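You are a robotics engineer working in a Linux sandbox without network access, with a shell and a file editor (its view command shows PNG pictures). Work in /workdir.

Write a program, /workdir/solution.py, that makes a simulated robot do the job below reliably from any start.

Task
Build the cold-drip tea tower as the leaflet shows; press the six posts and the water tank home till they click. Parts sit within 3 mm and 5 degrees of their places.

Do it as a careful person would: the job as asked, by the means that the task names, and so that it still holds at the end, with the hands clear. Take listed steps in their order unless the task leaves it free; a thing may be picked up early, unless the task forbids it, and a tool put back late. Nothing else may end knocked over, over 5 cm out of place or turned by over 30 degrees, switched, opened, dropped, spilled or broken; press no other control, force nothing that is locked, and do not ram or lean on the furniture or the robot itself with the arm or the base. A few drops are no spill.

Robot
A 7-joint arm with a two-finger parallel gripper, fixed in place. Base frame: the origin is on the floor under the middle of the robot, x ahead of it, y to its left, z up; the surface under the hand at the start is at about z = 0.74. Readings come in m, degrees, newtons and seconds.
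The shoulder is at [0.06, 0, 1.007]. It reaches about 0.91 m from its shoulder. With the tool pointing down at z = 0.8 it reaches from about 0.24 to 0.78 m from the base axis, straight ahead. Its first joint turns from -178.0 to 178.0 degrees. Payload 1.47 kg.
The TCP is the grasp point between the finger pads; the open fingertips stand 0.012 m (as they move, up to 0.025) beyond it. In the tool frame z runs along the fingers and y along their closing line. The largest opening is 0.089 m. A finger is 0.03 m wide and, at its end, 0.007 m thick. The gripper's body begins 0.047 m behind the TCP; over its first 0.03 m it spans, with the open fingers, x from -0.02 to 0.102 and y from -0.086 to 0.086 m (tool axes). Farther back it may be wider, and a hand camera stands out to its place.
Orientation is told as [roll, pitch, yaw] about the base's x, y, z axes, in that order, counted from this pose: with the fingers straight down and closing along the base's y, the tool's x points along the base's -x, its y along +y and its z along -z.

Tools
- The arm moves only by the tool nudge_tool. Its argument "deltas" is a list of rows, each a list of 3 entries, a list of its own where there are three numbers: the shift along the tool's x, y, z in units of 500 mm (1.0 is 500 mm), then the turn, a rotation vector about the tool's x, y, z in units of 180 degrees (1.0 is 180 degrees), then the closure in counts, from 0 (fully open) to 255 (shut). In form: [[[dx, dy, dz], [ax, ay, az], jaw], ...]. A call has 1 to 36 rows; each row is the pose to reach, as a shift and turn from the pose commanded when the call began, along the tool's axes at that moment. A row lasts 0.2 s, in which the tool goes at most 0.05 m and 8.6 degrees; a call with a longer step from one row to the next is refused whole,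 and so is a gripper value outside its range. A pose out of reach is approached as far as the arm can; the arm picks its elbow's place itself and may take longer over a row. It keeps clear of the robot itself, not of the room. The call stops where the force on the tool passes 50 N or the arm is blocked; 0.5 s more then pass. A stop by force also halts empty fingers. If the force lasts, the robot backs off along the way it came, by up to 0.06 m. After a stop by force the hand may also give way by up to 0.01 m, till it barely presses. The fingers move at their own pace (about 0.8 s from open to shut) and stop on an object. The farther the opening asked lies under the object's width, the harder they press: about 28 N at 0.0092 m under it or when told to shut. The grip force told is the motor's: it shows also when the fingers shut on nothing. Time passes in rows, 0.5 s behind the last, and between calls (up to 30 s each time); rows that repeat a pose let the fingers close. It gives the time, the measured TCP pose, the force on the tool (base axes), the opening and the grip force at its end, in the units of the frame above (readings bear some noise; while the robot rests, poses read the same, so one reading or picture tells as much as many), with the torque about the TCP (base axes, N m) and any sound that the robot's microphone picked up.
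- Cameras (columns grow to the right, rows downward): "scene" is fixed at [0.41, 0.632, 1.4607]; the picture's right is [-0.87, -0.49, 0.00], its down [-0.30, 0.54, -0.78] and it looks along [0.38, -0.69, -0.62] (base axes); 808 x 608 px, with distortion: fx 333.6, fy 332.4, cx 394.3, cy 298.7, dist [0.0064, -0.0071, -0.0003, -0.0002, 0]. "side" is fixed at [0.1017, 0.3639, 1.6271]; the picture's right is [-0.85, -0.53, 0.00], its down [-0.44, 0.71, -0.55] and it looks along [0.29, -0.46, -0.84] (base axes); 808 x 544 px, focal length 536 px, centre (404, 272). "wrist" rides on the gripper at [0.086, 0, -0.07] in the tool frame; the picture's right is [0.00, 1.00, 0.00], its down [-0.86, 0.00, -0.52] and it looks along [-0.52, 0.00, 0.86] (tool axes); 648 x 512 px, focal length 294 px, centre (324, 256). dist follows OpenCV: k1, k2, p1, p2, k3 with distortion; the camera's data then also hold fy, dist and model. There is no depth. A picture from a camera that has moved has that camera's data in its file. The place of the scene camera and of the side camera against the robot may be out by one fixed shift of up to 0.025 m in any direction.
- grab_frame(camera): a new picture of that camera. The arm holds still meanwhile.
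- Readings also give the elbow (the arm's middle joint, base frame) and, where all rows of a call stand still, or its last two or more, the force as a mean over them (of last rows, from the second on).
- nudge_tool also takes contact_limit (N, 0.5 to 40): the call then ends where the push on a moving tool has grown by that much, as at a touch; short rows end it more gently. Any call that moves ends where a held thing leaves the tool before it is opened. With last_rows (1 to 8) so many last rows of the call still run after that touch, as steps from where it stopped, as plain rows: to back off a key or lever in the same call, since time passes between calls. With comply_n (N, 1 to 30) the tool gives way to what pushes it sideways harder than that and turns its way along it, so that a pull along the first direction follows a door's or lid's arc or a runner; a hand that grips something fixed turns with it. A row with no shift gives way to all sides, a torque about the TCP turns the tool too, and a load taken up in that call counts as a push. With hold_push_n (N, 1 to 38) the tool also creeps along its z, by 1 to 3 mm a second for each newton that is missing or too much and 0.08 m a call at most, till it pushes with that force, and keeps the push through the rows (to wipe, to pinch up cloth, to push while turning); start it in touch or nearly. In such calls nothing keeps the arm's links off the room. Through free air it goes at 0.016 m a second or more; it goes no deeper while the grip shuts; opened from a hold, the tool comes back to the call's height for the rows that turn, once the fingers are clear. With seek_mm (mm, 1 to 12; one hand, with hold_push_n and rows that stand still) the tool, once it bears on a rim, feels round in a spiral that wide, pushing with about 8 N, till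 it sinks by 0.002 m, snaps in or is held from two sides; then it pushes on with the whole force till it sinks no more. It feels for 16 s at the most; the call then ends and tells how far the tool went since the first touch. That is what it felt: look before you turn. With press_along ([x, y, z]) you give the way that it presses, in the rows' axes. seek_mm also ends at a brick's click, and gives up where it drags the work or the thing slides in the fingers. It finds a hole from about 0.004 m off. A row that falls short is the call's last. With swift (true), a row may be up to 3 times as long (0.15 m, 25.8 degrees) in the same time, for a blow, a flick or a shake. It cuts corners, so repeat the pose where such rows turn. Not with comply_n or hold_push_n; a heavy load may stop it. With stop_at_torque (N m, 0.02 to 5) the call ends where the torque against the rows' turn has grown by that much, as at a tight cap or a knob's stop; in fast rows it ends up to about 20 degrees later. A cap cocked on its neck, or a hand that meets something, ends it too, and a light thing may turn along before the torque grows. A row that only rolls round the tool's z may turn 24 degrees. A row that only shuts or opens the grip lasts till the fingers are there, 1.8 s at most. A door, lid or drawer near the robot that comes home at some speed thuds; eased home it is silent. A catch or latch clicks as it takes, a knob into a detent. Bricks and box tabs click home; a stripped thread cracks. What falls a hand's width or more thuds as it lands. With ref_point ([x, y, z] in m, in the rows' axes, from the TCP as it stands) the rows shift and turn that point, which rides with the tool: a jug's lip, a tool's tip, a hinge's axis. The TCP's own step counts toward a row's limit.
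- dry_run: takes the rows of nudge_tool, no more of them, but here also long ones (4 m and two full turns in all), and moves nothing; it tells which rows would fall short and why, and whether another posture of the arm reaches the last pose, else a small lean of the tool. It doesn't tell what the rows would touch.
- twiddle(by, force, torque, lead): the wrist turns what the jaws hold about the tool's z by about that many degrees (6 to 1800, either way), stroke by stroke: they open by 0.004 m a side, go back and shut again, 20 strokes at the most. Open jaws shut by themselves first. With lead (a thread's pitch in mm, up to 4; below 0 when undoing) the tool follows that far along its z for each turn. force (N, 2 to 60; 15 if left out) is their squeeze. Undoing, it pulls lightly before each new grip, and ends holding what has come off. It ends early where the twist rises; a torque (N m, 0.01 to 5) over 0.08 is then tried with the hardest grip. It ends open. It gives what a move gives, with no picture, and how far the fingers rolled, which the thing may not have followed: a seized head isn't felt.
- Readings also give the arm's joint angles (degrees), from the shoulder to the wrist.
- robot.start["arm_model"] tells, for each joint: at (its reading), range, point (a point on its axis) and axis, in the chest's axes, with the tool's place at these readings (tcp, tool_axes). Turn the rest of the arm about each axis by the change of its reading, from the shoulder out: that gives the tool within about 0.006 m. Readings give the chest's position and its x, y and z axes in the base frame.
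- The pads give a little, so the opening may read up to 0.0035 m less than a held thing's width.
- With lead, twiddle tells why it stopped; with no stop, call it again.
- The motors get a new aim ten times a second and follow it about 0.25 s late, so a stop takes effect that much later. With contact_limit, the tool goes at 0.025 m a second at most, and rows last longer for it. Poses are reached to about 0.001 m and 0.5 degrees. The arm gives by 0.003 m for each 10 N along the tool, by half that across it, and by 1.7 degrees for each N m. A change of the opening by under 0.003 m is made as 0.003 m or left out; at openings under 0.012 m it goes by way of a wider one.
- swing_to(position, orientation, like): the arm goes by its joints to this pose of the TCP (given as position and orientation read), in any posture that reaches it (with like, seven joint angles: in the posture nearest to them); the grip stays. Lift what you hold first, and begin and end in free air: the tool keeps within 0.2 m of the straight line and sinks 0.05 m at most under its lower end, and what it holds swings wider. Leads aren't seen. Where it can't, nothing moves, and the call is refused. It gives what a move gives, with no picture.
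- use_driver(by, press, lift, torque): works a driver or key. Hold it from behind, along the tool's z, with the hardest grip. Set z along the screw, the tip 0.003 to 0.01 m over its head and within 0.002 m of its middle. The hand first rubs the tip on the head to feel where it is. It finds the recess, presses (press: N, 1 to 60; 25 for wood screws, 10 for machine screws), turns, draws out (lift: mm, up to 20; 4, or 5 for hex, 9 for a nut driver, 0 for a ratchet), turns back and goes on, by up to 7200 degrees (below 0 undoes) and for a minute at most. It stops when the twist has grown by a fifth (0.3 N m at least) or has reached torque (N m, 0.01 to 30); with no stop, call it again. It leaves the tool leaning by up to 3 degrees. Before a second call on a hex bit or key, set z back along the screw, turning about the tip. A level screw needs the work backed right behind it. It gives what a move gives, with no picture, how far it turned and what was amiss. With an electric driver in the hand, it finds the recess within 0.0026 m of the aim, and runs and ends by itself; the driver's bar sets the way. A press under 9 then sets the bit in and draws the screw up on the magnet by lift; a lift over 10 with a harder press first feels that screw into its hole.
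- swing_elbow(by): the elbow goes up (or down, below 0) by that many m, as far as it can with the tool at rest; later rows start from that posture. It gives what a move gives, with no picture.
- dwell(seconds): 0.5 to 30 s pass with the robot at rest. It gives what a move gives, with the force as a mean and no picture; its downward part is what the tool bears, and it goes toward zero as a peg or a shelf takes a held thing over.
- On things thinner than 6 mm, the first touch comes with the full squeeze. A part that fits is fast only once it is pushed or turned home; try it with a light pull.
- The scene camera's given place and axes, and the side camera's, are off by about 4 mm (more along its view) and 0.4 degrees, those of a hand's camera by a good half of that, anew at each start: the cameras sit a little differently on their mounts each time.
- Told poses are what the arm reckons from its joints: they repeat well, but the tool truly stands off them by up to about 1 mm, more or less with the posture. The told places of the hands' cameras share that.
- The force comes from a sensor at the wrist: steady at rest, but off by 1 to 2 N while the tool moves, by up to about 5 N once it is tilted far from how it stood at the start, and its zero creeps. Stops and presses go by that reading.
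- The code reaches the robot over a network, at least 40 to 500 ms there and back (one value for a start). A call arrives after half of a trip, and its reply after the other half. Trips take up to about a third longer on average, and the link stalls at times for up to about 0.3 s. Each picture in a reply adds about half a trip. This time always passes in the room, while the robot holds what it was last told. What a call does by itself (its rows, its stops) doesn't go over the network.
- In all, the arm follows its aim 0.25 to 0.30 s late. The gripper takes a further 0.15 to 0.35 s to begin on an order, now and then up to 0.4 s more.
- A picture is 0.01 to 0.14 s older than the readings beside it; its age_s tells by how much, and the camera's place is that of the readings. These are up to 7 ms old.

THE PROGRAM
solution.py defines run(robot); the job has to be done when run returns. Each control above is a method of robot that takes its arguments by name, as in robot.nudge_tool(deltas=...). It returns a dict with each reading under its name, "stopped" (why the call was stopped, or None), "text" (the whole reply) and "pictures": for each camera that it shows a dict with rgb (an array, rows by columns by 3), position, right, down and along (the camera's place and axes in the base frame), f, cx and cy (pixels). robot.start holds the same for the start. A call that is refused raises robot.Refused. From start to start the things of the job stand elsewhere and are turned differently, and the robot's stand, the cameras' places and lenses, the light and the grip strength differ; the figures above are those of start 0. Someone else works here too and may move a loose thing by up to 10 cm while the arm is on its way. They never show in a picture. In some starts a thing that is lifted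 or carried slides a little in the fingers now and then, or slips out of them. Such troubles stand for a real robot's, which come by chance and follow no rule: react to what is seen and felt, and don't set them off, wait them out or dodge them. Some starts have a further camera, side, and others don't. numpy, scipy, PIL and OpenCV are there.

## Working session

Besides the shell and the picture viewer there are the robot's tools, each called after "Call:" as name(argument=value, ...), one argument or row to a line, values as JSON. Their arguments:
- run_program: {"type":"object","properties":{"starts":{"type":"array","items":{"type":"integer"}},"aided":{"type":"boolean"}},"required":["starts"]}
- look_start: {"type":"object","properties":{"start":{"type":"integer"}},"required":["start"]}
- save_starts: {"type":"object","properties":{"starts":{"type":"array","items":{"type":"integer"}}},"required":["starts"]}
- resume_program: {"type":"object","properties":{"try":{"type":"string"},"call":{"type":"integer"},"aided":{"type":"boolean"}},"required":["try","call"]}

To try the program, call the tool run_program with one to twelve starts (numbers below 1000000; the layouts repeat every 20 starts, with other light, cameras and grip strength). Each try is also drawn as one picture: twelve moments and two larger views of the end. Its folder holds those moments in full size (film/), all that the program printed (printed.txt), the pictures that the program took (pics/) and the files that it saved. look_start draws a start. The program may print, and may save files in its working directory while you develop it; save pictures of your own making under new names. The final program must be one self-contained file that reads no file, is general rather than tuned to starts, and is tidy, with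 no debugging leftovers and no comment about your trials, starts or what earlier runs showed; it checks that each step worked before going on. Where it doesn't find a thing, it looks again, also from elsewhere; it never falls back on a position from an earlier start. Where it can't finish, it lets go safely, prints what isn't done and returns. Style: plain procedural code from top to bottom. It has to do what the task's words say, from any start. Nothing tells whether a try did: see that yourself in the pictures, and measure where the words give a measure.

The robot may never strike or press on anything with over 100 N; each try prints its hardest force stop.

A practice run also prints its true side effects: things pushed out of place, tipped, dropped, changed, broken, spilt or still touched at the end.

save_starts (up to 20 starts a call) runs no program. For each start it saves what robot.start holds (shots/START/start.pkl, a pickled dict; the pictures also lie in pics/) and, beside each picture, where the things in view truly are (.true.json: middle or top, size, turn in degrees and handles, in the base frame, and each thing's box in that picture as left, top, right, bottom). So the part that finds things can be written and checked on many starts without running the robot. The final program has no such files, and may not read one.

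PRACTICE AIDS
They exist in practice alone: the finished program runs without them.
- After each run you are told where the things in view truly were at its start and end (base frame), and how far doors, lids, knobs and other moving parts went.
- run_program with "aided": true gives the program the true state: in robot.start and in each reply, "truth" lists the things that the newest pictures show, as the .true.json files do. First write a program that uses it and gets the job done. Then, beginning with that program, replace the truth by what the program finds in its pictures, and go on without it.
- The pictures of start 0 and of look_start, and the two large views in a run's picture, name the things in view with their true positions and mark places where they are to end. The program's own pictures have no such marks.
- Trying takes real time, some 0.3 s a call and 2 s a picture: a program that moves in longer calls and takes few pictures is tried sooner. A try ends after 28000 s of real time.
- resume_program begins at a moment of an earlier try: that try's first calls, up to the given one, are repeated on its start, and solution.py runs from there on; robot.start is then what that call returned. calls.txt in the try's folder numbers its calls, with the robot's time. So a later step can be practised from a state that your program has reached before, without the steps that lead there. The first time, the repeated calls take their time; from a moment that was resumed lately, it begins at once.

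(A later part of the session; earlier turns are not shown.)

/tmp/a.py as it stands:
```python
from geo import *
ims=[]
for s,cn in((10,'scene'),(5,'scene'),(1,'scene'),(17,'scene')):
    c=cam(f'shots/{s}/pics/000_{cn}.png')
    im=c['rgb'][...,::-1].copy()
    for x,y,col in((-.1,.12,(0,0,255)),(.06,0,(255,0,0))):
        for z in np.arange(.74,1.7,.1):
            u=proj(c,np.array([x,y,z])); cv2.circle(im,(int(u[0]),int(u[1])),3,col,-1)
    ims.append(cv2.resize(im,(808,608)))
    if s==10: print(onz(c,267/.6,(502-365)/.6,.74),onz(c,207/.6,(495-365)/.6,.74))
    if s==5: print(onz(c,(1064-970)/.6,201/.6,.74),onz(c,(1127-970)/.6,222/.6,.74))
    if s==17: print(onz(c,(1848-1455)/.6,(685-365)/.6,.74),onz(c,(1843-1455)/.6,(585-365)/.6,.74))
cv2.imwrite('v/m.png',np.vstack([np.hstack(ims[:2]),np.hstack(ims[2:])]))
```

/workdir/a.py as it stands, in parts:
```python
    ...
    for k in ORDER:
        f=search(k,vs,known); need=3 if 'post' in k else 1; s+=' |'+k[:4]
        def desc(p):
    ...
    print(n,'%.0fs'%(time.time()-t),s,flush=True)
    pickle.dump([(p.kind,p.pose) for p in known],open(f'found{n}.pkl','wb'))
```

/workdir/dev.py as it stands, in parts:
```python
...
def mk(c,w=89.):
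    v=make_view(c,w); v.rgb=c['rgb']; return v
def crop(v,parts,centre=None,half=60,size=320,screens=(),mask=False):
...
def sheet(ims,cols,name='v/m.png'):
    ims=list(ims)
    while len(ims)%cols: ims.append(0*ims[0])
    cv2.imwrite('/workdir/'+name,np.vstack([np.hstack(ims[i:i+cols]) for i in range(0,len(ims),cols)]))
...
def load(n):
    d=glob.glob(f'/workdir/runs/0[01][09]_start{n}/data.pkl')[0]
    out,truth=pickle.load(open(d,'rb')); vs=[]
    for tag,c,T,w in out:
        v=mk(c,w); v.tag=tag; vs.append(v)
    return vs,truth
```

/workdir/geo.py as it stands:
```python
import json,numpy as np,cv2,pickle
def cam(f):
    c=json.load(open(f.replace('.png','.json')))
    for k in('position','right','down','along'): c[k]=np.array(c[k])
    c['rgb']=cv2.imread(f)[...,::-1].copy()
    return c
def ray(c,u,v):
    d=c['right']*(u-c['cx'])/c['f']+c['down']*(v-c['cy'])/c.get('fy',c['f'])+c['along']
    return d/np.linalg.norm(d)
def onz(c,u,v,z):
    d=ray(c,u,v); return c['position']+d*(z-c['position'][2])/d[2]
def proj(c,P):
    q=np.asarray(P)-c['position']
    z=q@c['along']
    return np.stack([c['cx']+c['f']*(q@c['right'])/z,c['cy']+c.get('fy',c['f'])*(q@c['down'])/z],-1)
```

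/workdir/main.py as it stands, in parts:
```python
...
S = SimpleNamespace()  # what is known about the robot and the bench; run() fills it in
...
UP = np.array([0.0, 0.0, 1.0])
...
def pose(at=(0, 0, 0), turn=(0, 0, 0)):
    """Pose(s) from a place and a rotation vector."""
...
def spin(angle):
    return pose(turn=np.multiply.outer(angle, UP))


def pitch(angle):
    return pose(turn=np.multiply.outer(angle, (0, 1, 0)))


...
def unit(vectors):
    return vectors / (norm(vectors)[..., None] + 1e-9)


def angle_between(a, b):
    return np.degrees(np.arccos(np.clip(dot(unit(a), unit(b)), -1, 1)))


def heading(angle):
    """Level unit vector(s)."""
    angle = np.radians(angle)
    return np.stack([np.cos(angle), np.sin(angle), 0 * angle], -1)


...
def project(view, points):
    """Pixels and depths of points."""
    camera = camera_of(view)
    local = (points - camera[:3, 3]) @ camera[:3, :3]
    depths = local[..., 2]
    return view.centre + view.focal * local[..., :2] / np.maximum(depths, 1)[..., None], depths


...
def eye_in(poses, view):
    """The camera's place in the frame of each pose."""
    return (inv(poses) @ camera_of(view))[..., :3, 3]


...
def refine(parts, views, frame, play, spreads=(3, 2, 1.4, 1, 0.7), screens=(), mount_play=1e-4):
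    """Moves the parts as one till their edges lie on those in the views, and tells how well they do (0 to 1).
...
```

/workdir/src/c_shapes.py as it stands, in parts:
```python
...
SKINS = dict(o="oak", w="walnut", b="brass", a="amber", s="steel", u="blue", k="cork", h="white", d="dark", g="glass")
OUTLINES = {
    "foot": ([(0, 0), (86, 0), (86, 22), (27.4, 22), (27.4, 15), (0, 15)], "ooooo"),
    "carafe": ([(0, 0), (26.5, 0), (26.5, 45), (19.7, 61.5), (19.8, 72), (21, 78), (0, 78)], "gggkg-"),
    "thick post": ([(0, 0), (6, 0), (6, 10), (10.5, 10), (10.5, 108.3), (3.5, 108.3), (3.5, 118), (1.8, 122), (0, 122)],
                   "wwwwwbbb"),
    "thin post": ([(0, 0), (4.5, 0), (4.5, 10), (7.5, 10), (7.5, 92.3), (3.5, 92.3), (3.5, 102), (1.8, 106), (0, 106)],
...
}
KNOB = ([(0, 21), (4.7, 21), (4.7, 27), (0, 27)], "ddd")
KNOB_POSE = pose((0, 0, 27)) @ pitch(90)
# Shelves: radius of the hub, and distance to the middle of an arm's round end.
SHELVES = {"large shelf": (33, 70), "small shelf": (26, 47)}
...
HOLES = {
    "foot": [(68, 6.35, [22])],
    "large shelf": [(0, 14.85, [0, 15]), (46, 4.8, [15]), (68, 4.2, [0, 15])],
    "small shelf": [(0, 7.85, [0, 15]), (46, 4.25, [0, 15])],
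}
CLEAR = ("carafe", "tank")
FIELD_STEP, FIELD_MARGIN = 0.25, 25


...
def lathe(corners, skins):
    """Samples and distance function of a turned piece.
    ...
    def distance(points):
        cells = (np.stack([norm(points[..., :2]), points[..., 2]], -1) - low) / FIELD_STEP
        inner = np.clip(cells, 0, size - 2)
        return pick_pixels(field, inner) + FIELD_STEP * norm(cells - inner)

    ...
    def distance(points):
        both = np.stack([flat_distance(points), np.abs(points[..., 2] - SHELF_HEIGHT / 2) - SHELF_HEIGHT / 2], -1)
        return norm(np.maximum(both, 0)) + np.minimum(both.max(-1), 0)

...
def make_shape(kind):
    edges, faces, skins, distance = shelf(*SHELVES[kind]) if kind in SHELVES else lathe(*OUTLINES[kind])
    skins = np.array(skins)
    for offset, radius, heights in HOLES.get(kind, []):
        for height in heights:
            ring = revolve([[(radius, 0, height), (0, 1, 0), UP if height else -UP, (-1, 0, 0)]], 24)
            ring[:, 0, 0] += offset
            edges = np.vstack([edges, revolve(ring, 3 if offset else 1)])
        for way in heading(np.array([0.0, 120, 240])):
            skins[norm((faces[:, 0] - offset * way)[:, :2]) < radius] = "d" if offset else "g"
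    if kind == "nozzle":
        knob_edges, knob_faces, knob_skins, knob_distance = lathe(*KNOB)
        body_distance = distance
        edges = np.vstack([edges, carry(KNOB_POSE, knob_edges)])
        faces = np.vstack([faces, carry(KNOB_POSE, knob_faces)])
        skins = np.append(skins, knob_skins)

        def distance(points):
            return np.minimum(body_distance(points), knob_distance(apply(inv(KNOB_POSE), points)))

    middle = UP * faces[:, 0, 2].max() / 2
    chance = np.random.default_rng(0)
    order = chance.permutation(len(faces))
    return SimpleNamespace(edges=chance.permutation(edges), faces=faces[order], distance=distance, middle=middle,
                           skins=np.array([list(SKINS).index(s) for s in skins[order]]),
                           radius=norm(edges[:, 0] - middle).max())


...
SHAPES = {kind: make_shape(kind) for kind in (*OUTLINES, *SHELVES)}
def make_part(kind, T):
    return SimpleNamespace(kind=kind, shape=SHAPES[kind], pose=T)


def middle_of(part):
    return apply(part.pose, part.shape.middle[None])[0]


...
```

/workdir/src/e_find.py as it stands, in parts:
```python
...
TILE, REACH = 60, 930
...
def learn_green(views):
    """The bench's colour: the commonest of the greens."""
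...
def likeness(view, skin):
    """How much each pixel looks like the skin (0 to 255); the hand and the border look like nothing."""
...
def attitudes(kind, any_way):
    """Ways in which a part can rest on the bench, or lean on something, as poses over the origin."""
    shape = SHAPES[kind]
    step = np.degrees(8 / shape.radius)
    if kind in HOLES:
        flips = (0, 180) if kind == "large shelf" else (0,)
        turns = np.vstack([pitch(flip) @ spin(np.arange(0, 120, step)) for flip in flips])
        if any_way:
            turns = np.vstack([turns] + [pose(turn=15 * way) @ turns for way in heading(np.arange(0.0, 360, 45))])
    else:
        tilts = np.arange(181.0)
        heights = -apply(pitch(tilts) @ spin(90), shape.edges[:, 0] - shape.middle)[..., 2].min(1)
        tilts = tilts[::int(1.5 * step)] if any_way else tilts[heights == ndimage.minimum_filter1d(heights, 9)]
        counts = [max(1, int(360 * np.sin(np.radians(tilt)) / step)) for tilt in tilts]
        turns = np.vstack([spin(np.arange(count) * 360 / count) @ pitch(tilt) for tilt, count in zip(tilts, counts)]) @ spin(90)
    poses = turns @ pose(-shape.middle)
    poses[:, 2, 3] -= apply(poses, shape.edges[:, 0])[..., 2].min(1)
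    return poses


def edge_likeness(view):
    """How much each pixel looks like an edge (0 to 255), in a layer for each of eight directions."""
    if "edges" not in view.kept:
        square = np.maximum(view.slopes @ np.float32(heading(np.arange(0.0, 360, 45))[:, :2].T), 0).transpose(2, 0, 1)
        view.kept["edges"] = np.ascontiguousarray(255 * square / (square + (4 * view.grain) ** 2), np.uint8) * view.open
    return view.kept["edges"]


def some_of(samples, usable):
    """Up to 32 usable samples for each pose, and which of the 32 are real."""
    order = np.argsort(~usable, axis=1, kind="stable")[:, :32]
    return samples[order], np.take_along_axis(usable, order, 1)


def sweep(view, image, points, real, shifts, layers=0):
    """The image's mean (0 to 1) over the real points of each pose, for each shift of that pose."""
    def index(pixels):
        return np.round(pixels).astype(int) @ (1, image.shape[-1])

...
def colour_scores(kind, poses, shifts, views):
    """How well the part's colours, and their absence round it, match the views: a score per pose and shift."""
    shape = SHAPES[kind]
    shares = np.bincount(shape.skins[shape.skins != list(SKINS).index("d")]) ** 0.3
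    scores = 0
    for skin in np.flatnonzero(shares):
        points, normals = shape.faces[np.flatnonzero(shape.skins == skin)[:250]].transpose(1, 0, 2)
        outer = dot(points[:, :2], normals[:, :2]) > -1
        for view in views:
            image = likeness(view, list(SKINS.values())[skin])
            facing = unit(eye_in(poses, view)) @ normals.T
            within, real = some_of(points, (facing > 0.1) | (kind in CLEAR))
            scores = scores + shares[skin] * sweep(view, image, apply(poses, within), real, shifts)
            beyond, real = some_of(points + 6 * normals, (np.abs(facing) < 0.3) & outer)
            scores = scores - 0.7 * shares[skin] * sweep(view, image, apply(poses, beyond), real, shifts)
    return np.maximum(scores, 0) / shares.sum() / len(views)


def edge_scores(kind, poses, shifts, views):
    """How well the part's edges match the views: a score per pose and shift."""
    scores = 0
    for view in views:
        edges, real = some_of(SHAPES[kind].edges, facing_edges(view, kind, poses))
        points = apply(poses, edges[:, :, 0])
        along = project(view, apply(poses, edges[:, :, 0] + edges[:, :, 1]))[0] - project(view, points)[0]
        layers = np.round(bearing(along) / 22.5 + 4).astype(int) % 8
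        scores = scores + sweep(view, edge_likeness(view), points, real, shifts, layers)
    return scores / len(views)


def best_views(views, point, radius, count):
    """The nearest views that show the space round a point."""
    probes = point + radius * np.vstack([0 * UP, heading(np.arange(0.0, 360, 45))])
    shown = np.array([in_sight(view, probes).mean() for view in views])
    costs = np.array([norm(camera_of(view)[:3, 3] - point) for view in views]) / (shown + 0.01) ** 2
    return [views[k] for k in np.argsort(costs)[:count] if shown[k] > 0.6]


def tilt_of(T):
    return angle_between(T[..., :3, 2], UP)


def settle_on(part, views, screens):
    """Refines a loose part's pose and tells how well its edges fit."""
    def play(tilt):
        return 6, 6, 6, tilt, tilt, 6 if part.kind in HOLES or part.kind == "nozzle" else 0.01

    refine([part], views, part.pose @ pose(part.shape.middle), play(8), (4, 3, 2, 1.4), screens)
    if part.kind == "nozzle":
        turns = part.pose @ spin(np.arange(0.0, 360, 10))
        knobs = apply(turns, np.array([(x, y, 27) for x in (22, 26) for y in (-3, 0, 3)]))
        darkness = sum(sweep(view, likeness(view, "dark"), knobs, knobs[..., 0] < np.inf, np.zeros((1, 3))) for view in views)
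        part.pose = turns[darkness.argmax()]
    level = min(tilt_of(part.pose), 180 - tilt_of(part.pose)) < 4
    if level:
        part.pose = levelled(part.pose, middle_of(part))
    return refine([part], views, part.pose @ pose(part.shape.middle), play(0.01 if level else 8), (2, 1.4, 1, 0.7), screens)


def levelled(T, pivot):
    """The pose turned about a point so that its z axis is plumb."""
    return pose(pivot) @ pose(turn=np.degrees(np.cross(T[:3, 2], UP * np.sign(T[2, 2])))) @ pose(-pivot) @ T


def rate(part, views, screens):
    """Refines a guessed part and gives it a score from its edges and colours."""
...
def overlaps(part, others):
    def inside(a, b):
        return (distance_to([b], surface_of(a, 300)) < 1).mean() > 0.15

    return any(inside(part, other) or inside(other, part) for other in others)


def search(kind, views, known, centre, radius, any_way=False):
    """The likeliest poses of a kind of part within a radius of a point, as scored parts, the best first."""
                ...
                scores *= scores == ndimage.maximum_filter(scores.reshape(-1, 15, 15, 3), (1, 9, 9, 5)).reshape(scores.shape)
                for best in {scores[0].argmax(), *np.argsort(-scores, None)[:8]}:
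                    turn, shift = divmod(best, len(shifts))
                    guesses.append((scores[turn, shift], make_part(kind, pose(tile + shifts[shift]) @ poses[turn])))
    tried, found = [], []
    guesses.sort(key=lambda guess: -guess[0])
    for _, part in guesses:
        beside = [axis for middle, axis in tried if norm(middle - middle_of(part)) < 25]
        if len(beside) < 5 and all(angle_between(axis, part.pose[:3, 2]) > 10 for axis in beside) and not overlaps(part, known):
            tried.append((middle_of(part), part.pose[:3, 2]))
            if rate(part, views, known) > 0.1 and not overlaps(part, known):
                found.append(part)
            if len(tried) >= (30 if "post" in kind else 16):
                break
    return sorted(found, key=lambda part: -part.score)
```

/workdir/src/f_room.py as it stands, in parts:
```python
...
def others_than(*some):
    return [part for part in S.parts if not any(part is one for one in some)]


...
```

```bash
cd /workdir; cat runs/011_start50/log.txt runs/011_start46/log.txt; ls runs/011_start50; du -sh runs/011_start50; df -h /workdir | tail -1; tail -3 runs/011_start50/calls.txt
```

```text
inspect small shelf 0.54->0.56 moved 0.4 tilt 0 [509. 180. 748.] [21, 22] 10s
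inspect thin post 0.51->0.62 moved 0.7 tilt 0 [ 54. 522. 801.] [23, 24] 20s
inspect nozzle 0.47->0.49 moved 3.6 tilt 55 [837. 361. 756.] [25, 26] 12s
inspect nozzle 0.24->0.28 moved 20.5 tilt 159 [ 766. -229.  763.] [27, 28] 15s
inspect tank 0.47->0.47 moved 0.3 tilt 90 [525. 194. 784.] [29, 30] 9s
inspect amber glass 0.53->0.50 moved 1.9 tilt 89 [740. 342. 765.] [31, 32] 11s
inspect amber glass 0.49->0.37 moved 1.5 tilt 67 [ 789. -197.  771.] [33, 34] 10s
inspect amber glass 0.42->0.38 moved 12.2 tilt 170 [655. 483. 790.] [35, 36] 13s
inspect amber glass 0.40->0.39 moved 36.6 tilt 64 [ 775. -187.  771.] [37, 38] 12s
inspect carafe 0.35->0.48 moved 1.0 tilt 0 [173. 379. 779.] [39, 40] 13s
stock 261.1397225856781 740.0977121528757 [-0.0433116   1.75883499  4.05698236] [0.32102493 0.14796524 0.26254434]
inspect large shelf 0.67->0.69 moved 0.6 tilt 0 [232. 628. 747.] [41, 42] 10s
inspect small shelf 0.56->0.53 moved 0.2 tilt 0 [509. 180. 748.] [43, 44] 11s
inspect lid 0.68->0.68 moved 0.3 tilt 0 [246. 279. 754.] [45, 46] 7s
inspect thick post 0.65->0.65 moved 0.5 tilt 0 [ 98. 557. 809.] [47, 48] 8s
inspect thick post 0.59->0.70 moved 1.3 tilt 0 [131. 516. 809.] [49, 50] 5s
inspect thick post 0.57->0.72 moved 1.0 tilt 0 [163. 476. 809.] [51, 52] 5s
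inspect thin post 0.58->0.66 moved 0.9 tilt 0 [119. 441. 801.] [53, 54] 6s
inspect thin post 0.58->0.71 moved 1.2 tilt 0 [ 87. 482. 801.] [55, 56] 5s
inspect thin post 0.62->0.62 moved 0.3 tilt 0 [ 54. 522. 801.] [57, 58] 5s
inspect infuser 0.60->0.59 moved 0.4 tilt 0 [576.  14. 764.] [59, 60] 8s
inspect nozzle 0.49->0.58 moved 13.0 tilt 89 [825. 358. 754.] [61, 62] 9s
inspect tank 0.47->0.47 moved 0.3 tilt 89 [525. 194. 784.] [63, 64] 9s
inspect dish 0.77->0.74 moved 0.1 tilt 0 [378. 154. 748.] [65, 66] 6s
inspect amber glass 0.50->0.48 moved 0.2 tilt 89 [740. 342. 765.] [67, 68] 12s
inspect carafe 0.48->0.38 moved 0.2 tilt 0 [173. 379. 778.] [69, 70] 13s
inspect thick post 0.54->0.63 moved 0.6 tilt 0 [164. 530. 809.] [21, 22] 18s
inspect thin post 0.54->0.59 moved 1.0 tilt 0 [ 90. 510. 801.] [23, 24] 11s
inspect amber glass 0.47->0.52 moved 1.5 tilt 0 [423. 219. 775.] [25, 26] 14s
inspect carafe 0.37->0.39 moved 0.6 tilt 0 [235. 329. 779.] [27, 28] 9s
inspect carafe 0.28->0.26 moved 12.0 tilt 123 [683. 535. 786.] [29, 30] 9s
inspect carafe 0.19->0.24 moved 8.4 tilt 89 [-253.  802.  773.] [31, 32] 11s
inspect carafe 0.18->0.21 moved 10.1 tilt 108 [ 818. -148.  769.] [33, 34] 11s
stock 214.5512797832489 740.5325763598522 [-1.51117267  0.54592475  2.58106129] [-0.1504989  -0.10780073  0.08921453]
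inspect large shelf 0.66->0.67 moved 0.6 tilt 0 [308. 674. 748.] [35, 36] 11s
inspect small shelf 0.67->0.68 moved 0.9 tilt 0 [686.  78. 748.] [37, 38] 9s
inspect lid 0.68->0.66 moved 0.7 tilt 0 [561. 252. 754.] [39, 40] 6s
inspect thick post 0.61->0.63 moved 0.2 tilt 0 [208. 503. 809.] [41, 42] 7s
inspect thick post 0.57->0.63 moved 0.5 tilt 0 [119. 557. 809.] [43, 44] 5s
inspect thick post 0.63->0.62 moved 0.4 tilt 0 [164. 530. 809.] [45, 46] 7s
inspect thin post 0.60->0.61 moved 0.7 tilt 0 [178. 455. 801.] [47, 48] 5s
inspect thin post 0.57->0.56 moved 0.8 tilt 0 [135. 482. 801.] [49, 50] 5s
inspect thin post 0.59->0.56 moved 0.2 tilt 0 [ 90. 509. 801.] [51, 52] 5s
inspect infuser 0.64->0.59 moved 0.9 tilt 0 [875. 229. 764.] [53, 54] 9s
inspect nozzle 0.67->0.71 moved 0.7 tilt 0 [770. 353. 762.] [55, 56] 6s
inspect tank 0.55->0.52 moved 0.2 tilt 90 [630. 167. 770.] [57, 58] 7s
inspect dish 0.67->0.69 moved 0.6 tilt 0 [537.  86. 748.] [59, 60] 5s
inspect amber glass 0.52->0.53 moved 0.1 tilt 0 [423. 219. 775.] [61, 62] 6s
inspect carafe 0.39->0.41 moved 0.6 tilt 0 [235. 329. 779.] [63, 64] 9s
calls.txt
film
film.png
log.pkl
log.txt
pics
printed.txt
solution.py
62M	runs/011_start50
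/dev/vda        252G  2.6G   79G   4% /
269 518.4 s swing_to
270 519.8 s dwell
271 520.2 s grab_frame
```

```bash
cd /workdir; cat >> dev.py <<'E'
def loadrun(d):
    d=glob.glob('/workdir/runs/'+d+'*')[-1]
    L=pickle.load(open(d+'/log.pkl','rb'))
    S.mount_error,S.table=L[2],L[3]; S.parts=[make_part(*a) for a in L[1]]
    def get(n):
        c,png,w=L[0][n][:3]; v=mk(dict(c,rgb=cv2.imdecode(png,1)),w); v.n=n; v.extra=L[0][n][3:]; return v
    learn_green([get(n) for n in range(0,min(17,len(L[0])),2)])
    return get,L
E
cat > a2.py <<'E'
from dev import *
get,L=loadrun('011_start50')
noz=[p for p in S.parts if p.kind=='nozzle'][0]; others=others_than(noz)
ims=[]
for ns in ((25,26),(61,62)):
    vs=[get(n) for n in ns]
    for aw in (False,True):
        t=time.time(); f=search('nozzle',vs,others,middle_of(noz),50,aw); print(time.time()-t,[(round(p.score,2),round(tilt_of(p.pose))) for p in f[:6]])
        for v in vs: ims.append(crop(v,f[:1],middle_of(noz),half=40,size=240))
    p=make_part('nozzle',noz.pose); print(rate(p,vs,others))
    for v in vs: ims.append(crop(v,[p],middle_of(noz),half=40,size=240))
sheet(ims,6)
E
python a2.py
```

```text
0.3090858459472656 [(np.float64(0.5), 60), (np.float64(0.45), 52), (np.float64(0.42), 56), (np.float64(0.33), 0), (np.float64(0.29), 59), (np.float64(0.27), 62)]
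0.3804759979248047 [(np.float64(0.46), 126), (np.float64(0.45), 131), (np.float64(0.44), 47), (np.float64(0.44), 132), (np.float64(0.4), 155), (np.float64(0.35), 57)]
0.3756983332141439
0.33203792572021484 [(np.float64(0.42), 70), (np.float64(0.41), 61), (np.float64(0.39), 69), (np.float64(0.34), 47), (np.float64(0.29), 173), (np.float64(0.25), 0)]
0.4288334846496582 [(np.float64(0.43), 106), (np.float64(0.41), 115), (np.float64(0.4), 70), (np.float64(0.39), 71), (np.float64(0.32), 166), (np.float64(0.32), 92)]
0.5690139229787854
```

View /workdir/v/m.png

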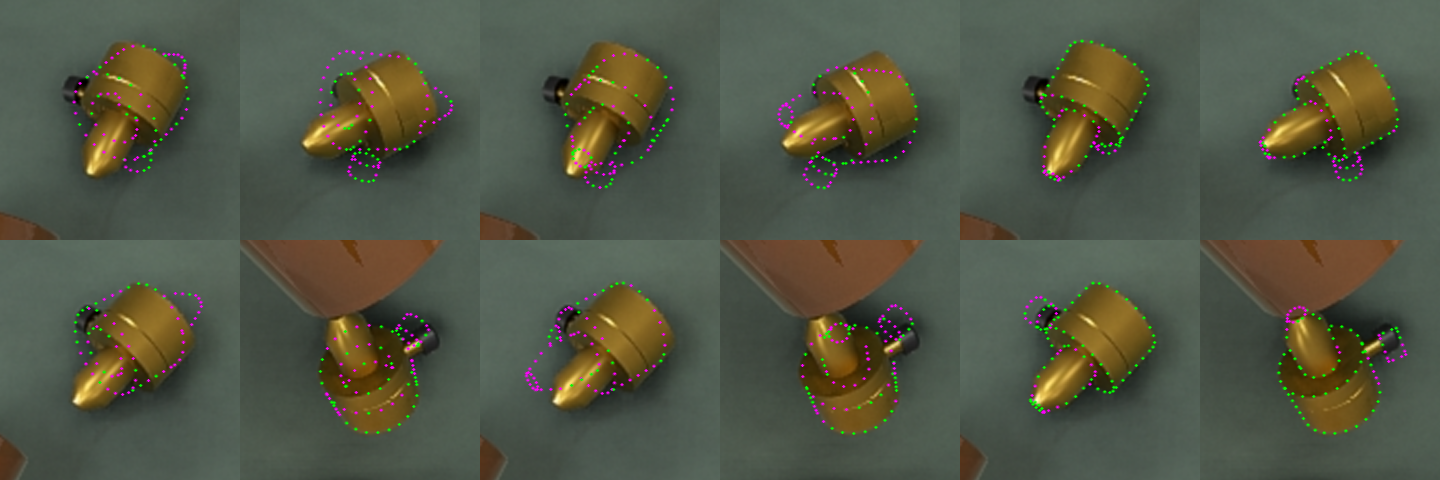

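```bash
cd /workdir; python - <<'E'
s=open('src/c_shapes.py').read()
s=s.replace('''}
KNOB = ([(0, 21), (4.7, 21), (4.7, 27), (0, 27)], "ddd")
''','''    "knob": ([(0, 21), (4.7, 21), (4.7, 27), (0, 27)], "ddd"),
}
''').replace("lathe(*KNOB)",'lathe(*OUTLINES["knob"])').replace("KNOB_POSE = pose((0, 0, 27)) @ pitch(90)","KNOB_POSE = pose((0, 0, 27)) @ pitch(90)  # on the nozzle")
s=s.replace('''    middle = UP * faces[:, 0, 2].max() / 2
''','''    middle = UP * faces[:, 0, 2].mean()
''')
open('src/c_shapes.py','w').write(s)
s=open('src/e_find.py').read()
s=s.replace('''    shares = np.bincount(shape.skins[shape.skins != list(SKINS).index("d")]) ** 0.3''','''    shares = np.bincount(shape.skins[(shape.skins != list(SKINS).index("d")) | (kind == "knob")]) ** 0.3''')
a=s.index('def settle_on'); b=s.index('def levelled')
s=s[:a]+'''def turn_to_knob(nozzle, views):
    """Turns the nozzle about its axis to where the views show its knob."""
    turns = nozzle.pose @ spin(np.arange(0.0, 360, 4))
    shifts = np.mgrid[-1:2:2, -1:2:2, -1:2:2].reshape(3, -1).T
    scores = colour_scores("knob", turns @ KNOB_POSE, shifts, views) * edge_scores("knob", turns @ KNOB_POSE, shifts, views)
    nozzle.pose = turns[scores.max(1).argmax()]


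def settle_on(part, views, screens):
    """Refines a loose part's pose and tells how well its edges fit."""
    def play(tilt):
        return 6, 6, 6, tilt, tilt, 6 if part.kind in KEYED else 0.01

    refine([part], views, part.pose @ pose(part.shape.middle), play(8), (5, 3, 2, 1.4), screens)
    if part.kind == "nozzle":
        turn_to_knob(part, views)
    level = min(tilt_of(part.pose), 180 - tilt_of(part.pose)) < 4
    if level:
        part.pose = levelled(part.pose, middle_of(part))
    return refine([part], views, part.pose @ pose(part.shape.middle), play(0.01 if level else 8), (2, 1.4, 1, 0.7), screens)


'''+s[b:]
s=s.replace("len(beside) < 5 and","len(beside) < (5 if radius == REACH else 12) and")
s=s.replace("tilts[::int(1.5 * step)]","tilts[::15]")
open('src/e_find.py','w').write(s)
s=open('src/c_shapes.py').read()
s=s.replace('CLEAR = ("carafe", "tank")\n','CLEAR = ("carafe", "tank")\nKEYED = (*HOLES, "nozzle")  # the parts that are not alike all round\n')
open('src/c_shapes.py','w').write(s)
E
cat >> a2.py <<'E'
for k in SHAPES: print(k,SHAPES[k].middle[2].round(),np.unique(tilt_of(attitudes(k,False)).round()),end='; ')
E
python a2.py
```

```text
0.6158039569854736 [(np.float64(0.5), 64), (np.float64(0.49), 48), (np.float64(0.44), 65), (np.float64(0.42), 63), (np.float64(0.42), 74), (np.float64(0.4), 89)]
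0.7172307968139648 [(np.float64(0.48), 55), (np.float64(0.46), 41), (np.float64(0.43), 166), (np.float64(0.42), 153), (np.float64(0.41), 151), (np.float64(0.4), 58)]
0.569988481801683
0.6114802360534668 [(np.float64(0.58), 89), (np.float64(0.44), 62), (np.float64(0.41), 60), (np.float64(0.39), 173), (np.float64(0.38), 68), (np.float64(0.38), 60)]
0.7171599864959717 [(np.float64(0.58), 89), (np.float64(0.57), 89), (np.float64(0.46), 115), (np.float64(0.42), 59), (np.float64(0.4), 61), (np.float64(0.39), 162)]
0.5738023851627702
foot 11.0 [0.]; carafe 32.0 [  0.  90. 180.]; thick post 58.0 [ 0. 90.]; thin post 52.0 [ 0. 90.]; amber glass 40.0 [  0.  90. 180.]; infuser 23.0 [  0.  83. 180.]; dish 8.0 [  0. 180.]; nozzle 28.0 [  0.  61.  90. 180.]; tank 37.0 [  0.  46.  90. 180.]; lid 8.0 [  0. 145. 180.]; knob 24.0 [  0.  90. 180.]; large shelf 8.0 [  0. 180.]; small shelf 8.0 [0.]; 
```

View /workdir/v/m.png

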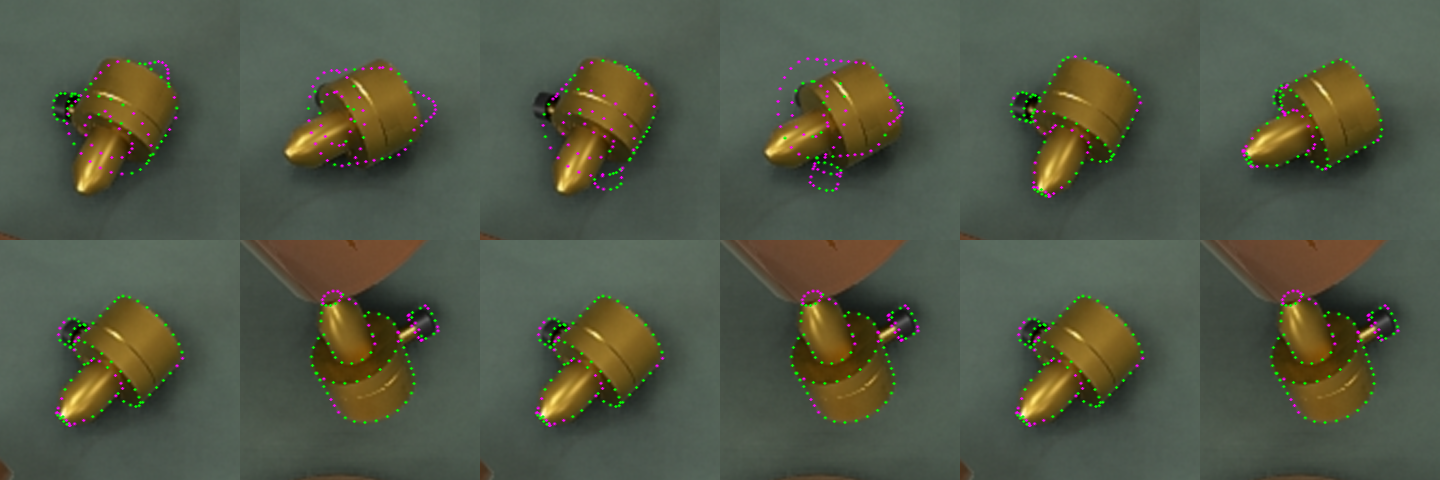

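```bash
cd /workdir; python - <<'E'
s=open('src/e_find.py').read()
a=s.index('def edge_likeness'); b=s.index('def some_of')
s=s[:a]+'''def edge_likeness(view, slack):
    """How much of an edge lies within slack pixels (0 to 255), in a layer for each of eight directions."""
    if slack not in view.kept:
        square = np.maximum(view.slopes @ np.float32(heading(np.arange(0.0, 360, 45))[:, :2].T), 0)
        layers = cv2.dilate(np.uint8(255 * square / (square + (4 * view.grain) ** 2)), np.ones((2 * slack + 1,) * 2))
        view.kept[slack] = np.ascontiguousarray(layers.transpose(2, 0, 1) * view.open)
    return view.kept[slack]


'''+s[b:]
s=s.replace("        scores = scores + sweep(view, edge_likeness(view), points, real, shifts, layers)","        slack = int(project(view, points[0, 0])[1] < 350)\n        scores = scores + sweep(view, edge_likeness(view, slack), points, real, shifts, layers)")
open('src/e_find.py','w').write(s)
E
cat > a2.py <<'E'
from dev import *
get,L=loadrun('011_start50')
noz=[p for p in S.parts if p.kind=='nozzle'][0]; others=others_than(noz)
for ns in ((25,26),(61,62)):
    vs=[get(n) for n in ns]
    p=make_part('nozzle',noz.pose); rate(p,vs,others)
    z=np.zeros((1,3)); print('true',colour_scores('nozzle',p.pose[None],z,vs),edge_scores('nozzle',p.pose[None],z,vs))
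    poses=attitudes('nozzle',False); shifts = np.mgrid[-28:32:4, -28:32:4, :17:8].reshape(3, -1).T; tile=middle_of(p)*(1,1,0)+S.table*UP+(1,1,0)
    c=colour_scores('nozzle',pose(tile)@poses,shifts,vs); e=edge_scores('nozzle',pose(tile)@poses,shifts,vs); sc=np.sqrt(c*e)
    for k in np.argsort(-sc.max(1))[:8]:
        j=sc[k].argmax(); print(round(tilt_of(poses[k])),round(angle_between(poses[k][:3,2],p.pose[:3,2])),shifts[j],'%.2f %.2f'%(c[k,j],e[k,j]),end=' | ')
    print()
    for aw in (False,True):
        t=time.time(); f=search('nozzle',vs,others,middle_of(noz),50,aw); print(time.time()-t,[(float(round(p.score,2)),round(tilt_of(p.pose))) for p in f[:6]])
E
python a2.py
```

```text
true [[0.54]] [[0.76]]
61 44 [ 0 -4  0] 0.79 0.65 | 61 32 [ 0 -4  0] 0.83 0.58 | 61 148 [0 0 0] 0.79 0.58 | 61 140 [0 0 0] 0.79 0.56 | 61 148 [0 4 0] 0.74 0.59 | 61 138 [0 0 0] 0.76 0.55 | 61 76 [0 0 0] 0.71 0.56 | 61 59 [0 0 0] 0.66 0.58 | 
0.5370676517486572 [(0.5, 64), (0.45, 58), (0.45, 81), (0.43, 51), (0.39, 57), (0.37, 65)]
0.7028343677520752 [(0.47, 143), (0.46, 41), (0.43, 166), (0.4, 58), (0.4, 174), (0.4, 142)]
true [[0.53]] [[0.79]]
90 1 [0 0 0] 0.59 0.66 | 61 149 [0 0 0] 0.62 0.61 | 61 148 [0 4 0] 0.63 0.55 | 90 171 [-8  0  8] 0.59 0.58 | 90 155 [4 4 0] 0.65 0.51 | 61 140 [-4  0  0] 0.56 0.57 | 90 138 [0 0 0] 0.54 0.59 | 90 17 [-4  0  0] 0.54 0.59 | 
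0.5475866794586182 [(0.57, 89), (0.48, 88), (0.41, 60), (0.4, 56), (0.4, 60), (0.4, 85)]
0.6855943202972412 [(0.47, 114), (0.46, 115), (0.43, 80), (0.42, 148), (0.4, 173), (0.39, 162)]
```

```bash
cd /workdir; python - <<'E'
s=open('src/e_find.py').read()
s=s.replace('''            facing = unit(eye_in(poses, view)) @ normals.T
''','''            sight = unit(eye_in(poses, view))
            facing = sight @ normals.T
''')
s=s.replace('''(np.abs(facing) < 0.3) & outer)
''','''(np.abs(facing) < 0.3) & outer)
            real &= shape.distance(beyond + np.linspace(-1, 1, 6)[:, None, None, None] * shape.radius * sight[:, None]).min(0) > 2
''')
open('src/e_find.py','w').write(s)
E
python a2.py; sed -i "s/f=search(k,vs,known)/f=search(k,vs,known,S.shoulder,REACH)/; s/^ORDER=.*/ORDER=SEARCH_ORDER/" a.py;  export OMP_NUM_THREADS=1 OPENBLAS_NUM_THREADS=1; (python a.py 30 31 34 23 24 25 > o1.txt &  python a.py 33 36 37 38 26 29 > o2.txt; wait); cat o1.txt o2.txt
```

```text
true [[0.71]] [[0.76]]
61 44 [ 0 -4  0] 0.79 0.65 | 61 148 [0 0 0] 0.85 0.58 | 61 32 [ 0 -4  0] 0.84 0.58 | 61 148 [0 0 0] 0.86 0.54 | 90 2 [0 0 0] 0.78 0.59 | 61 140 [0 0 0] 0.82 0.56 | 61 138 [0 0 0] 0.82 0.55 | 90 17 [-4  0  0] 0.74 0.58 | 
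0.6220250129699707 [(0.65, 88), (0.65, 88), (0.53, 64), (0.43, 51), (0.4, 73), (0.4, 65)]
0.798370361328125 [(0.65, 88), (0.52, 55), (0.5, 76), (0.48, 143), (0.46, 41), (0.45, 155)]
true [[0.67]] [[0.79]]
90 1 [0 0 0] 0.69 0.66 | 61 149 [0 0 0] 0.72 0.61 | 90 17 [-4  0  0] 0.64 0.59 | 61 148 [0 4 0] 0.67 0.55 | 61 33 [ 0 -4  8] 0.67 0.54 | 61 140 [-4  0  0] 0.63 0.57 | 90 171 [-8  0  8] 0.61 0.58 | 61 78 [ 0 -4  0] 0.60 0.58 | 
0.5955462455749512 [(0.65, 89), (0.64, 89), (0.48, 90), (0.43, 56), (0.43, 61), (0.43, 60)]
0.7458770275115967 [(0.64, 89), (0.52, 101), (0.47, 114), (0.47, 115), (0.45, 80), (0.44, 148)]
30 51s  |foot 0.71 > 0.21- |larg 0.62 > 0.25[small] |smal 0.49 > 0.24- |lid 0.65 > 0.36- |thic 0.59 0.54 0.53 > 0.33- |thin 0.50 0.50 0.47 > 0.34- |infu 0.59 > 0.29[tank] |nozz 0.66 > 0.29- |tank 0.26- > 0.25(9,111) |dish 0.78 > 0.18- |ambe 0.53 > 0.44- |cara 0.32 > 0.24-
31 55s  |foot 0.79 > 0.24- |larg 0.65 > 0.39[small] |smal 0.73 > 0.29- |lid 0.69 > 0.38- |thic 0.65 0.62 0.59 > 0.31[thin ] |thin 0.62 0.60 0.48 > 0.39- |infu 0.66 > 0.28- |nozz 0.76 > 0.26- |tank 0.56 > 0.22- |dish 0.75 > 0.27(30,180) |ambe 0.55 > 0.42- |cara 0.45 > 0.21-
34 54s  |foot 0.76 > 0.25- |larg 0.65 > 0.36[small] |smal 0.70 > 0.24- |lid 0.71 > 0.33- |thic 0.61 0.60 0.55 > 0.29[thin ] |thin 0.61 0.57 0.54 > 0.31[thick] |infu 0.64 > 0.34- |nozz 0.73 > 0.25- |tank 0.47(5,22) > 0.16- |dish 0.36 > 0.12- |ambe 0.56 > 0.42- |cara 0.37 > 0.21-
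23 52s  |foot 0.82 > 0.26- |larg 0.70 > 0.37[small] |smal 0.70 > 0.24- |lid 0.65 > 0.38- |thic 0.65 0.62 0.58 > 0.40- |thin 0.66 0.63 0.60 > 0.38- |infu 0.62 > 0.41(22,70) |nozz 0.64 > 0.27- |tank 0.59(8,98) > 0.24- |dish 0.78 |ambe 0.55 > 0.51- |cara 0.38 > 0.22-
24 52s  |foot 0.79 > 0.21- |larg 0.68 > 0.30[small] |smal 0.72 > 0.26[tank] |lid 0.52 > 0.32- |thic 0.69 0.58 0.55 > 0.32[thin ] |thin 0.71 0.65 0.59 > 0.36- |infu 0.70 > 0.31(26,71) |nozz 0.70 > 0.31(22,144) |tank 0.59 > 0.22- |dish 0.47(6,161) |ambe 0.64 > 0.42- |cara 0.32 > 0.28-
25 52s  |foot 0.75 > 0.23- |larg 0.69 > 0.27[small] |smal 0.58 > 0.27- |lid 0.78 > 0.38- |thic 0.61 0.59 0.54 > 0.33- |thin 0.62 0.47 0.44 > 0.34- |infu 0.56 > 0.26(29,78) |nozz 0.77 > 0.25- |tank 0.24- > 0.22- |dish 0.81 > 0.31(32,18) |ambe 0.53 > 0.47- |cara 0.34 > 0.21-
33 48s  |foot 0.77 > 0.26- |larg 0.69 > 0.36[small] |smal 0.70 > 0.26- |lid 0.71 > 0.34- |thic 0.66 0.54 0.52 > 0.34[thin ] |thin 0.63 0.54 0.52 > 0.32- |infu 0.69 > 0.30(31,80) |nozz 0.71 > 0.28- |tank 0.55 > 0.25- |dish 0.77 |ambe 0.50 > 0.47- |cara 0.38 > 0.27-
36 52s  |foot 0.79 > 0.24- |larg 0.67 > 0.36[small] |smal 0.67 > 0.27- |lid 0.71 > 0.33- |thic 0.60 0.60 0.60 > 0.27[thin ] |thin 0.60 0.59 0.57 > 0.31- |infu 0.66 > 0.26- |nozz 0.74 > 0.23- |tank 0.50 > 0.22- |dish 0.73 > 0.28(34,10) |ambe 0.57 > 0.39- |cara 0.36 > 0.22-
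37 44s  |foot 0.78 > 0.24- |larg 0.65 > 0.35[small] |smal 0.71 > 0.25- |lid 0.70 > 0.34- |thic 0.62 0.60 0.51 > 0.32[thin ] |thin 0.64 0.63 0.59 > 0.32- |infu 0.65 > 0.21- |nozz 0.72 > 0.28- |tank 0.51(9,150) > 0.28- |dish 0.77 |ambe 0.51 > 0.44- |cara 0.36 > 0.22-
38 46s  |foot 0.77 > 0.25- |larg 0.66 > 0.36[small] |smal 0.69 > 0.25- |lid 0.71 > 0.37- |thic 0.65 0.57 0.55 > 0.29- |thin 0.63 0.57 0.53 > 0.31- |infu 0.68 > 0.25- |nozz 0.70 > 0.27- |tank 0.54 > 0.26- |dish 0.80 > 0.23- |ambe 0.56 > 0.48- |cara 0.38 > 0.27-
26 54s  |foot 0.81 > 0.27- |larg 0.71 > 0.38[small] |smal 0.71 > 0.27- |lid 0.75 > 0.34- |thic 0.69 0.65 0.62 > 0.31- |thin 0.69 0.66 0.64 > 0.34- |infu 0.68 > 0.42(23,76) |nozz 0.75 > 0.33- |tank 0.57(2,26) > 0.25- |dish 0.80 |ambe 0.45 > 0.40- |cara 0.24 > 0.20-
29 52s  |foot 0.78 > 0.23- |larg 0.67 > 0.23- |smal 0.33 > 0.25- |lid 0.48(7,161) > 0.31- |thic 0.60 0.52 0.33[thin ] > 0.26- |thin 0.69 0.67 0.35- > 0.35- |infu 0.59 > 0.30- |nozz 0.72 > 0.25- |tank 0.53 > 0.22- |dish 0.37(1,18) |ambe 0.54 > 0.46- |cara 0.36 > 0.25-
```

```bash
cd /workdir; cat > a2.py <<'E'
from dev import *
GT=pickle.load(open('gt.pkl','rb'))
ims=[]
for n in (30,25):
    vs,_=load(n); vs=[v for v in vs if v.tag!='foot']; S.mount_error=GT[n][1]; learn_green(vs)
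    f=[make_part(*a) for a in pickle.load(open(f'found{n}.pkl','rb'))]; known=f[:11]
    p=[make_part(*a) for a in GT[n][0] if a[0]=='tank'][0]
    print('rate',rate(p,vs,known),overlaps(p,known))
    tile=middle_of(p)*(1,1,0)+S.table*UP+(1,1,0); bv=best_views(vs,tile+30*UP,30,4); print(len(bv))
    z=np.zeros((1,3)); print('true',colour_scores('tank',p.pose[None],z,bv),edge_scores('tank',p.pose[None],z,bv))
    poses=attitudes('tank',False); shifts = np.mgrid[-28:32:4, -28:32:4, :17:8].reshape(3, -1).T
    c=colour_scores('tank',pose(tile)@poses,shifts,bv); e=edge_scores('tank',pose(tile)@poses,shifts,bv); sc=np.sqrt(c*e)
    for k in np.argsort(-sc.max(1))[:6]:
        j=sc[k].argmax(); print(round(tilt_of(poses[k])),round(angle_between(poses[k][:3,2],p.pose[:3,2])),shifts[j],'%.2f %.2f'%(c[k,j],e[k,j]),end=' | ')
    print()
    f=search('tank',vs,known,middle_of(p),60); print([(float(round(p.score,2)),round(tilt_of(p.pose))) for p in f[:6]])
    for v in (bv*4)[:4]:
        ims.append(crop(v,[],middle_of(p),half=70,size=190)); r=v.rgb; v.rgb=np.dstack([likeness(v,'white')]*3); ims.append(crop(v,[],middle_of(p),half=70,size=190)); v.rgb=r
sheet(ims,8)
E
python a2.py
```

```text
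rate 0.2683721932606811 True
4
true [[0.37]] [[0.29]]
90 12 [0 4 8] 0.46 0.41 | 90 23 [-4  8 16] 0.49 0.37 | 46 48 [4 8 0] 0.45 0.35 | 0 91 [-4  0  8] 0.39 0.39 | 46 105 [-8  8  0] 0.36 0.42 | 46 57 [4 4 8] 0.40 0.37 | 
[(0.46, 90), (0.25, 42), (0.15, 0)]
rate 0.27155999758289906 False
2
true [[0.28]] [[0.1]]
46 56 [28 -8  0] 0.29 0.39 | 46 51 [24  0  0] 0.32 0.31 | 46 63 [28  4  0] 0.35 0.24 | 46 72 [28  8  0] 0.26 0.32 | 90 33 [28  8  0] 0.31 0.24 | 90 23 [28 20  0] 0.28 0.24 | 
[(0.2, 93), (0.18, 91), (0.18, 96), (0.17, 53), (0.17, 43), (0.17, 48)]
```

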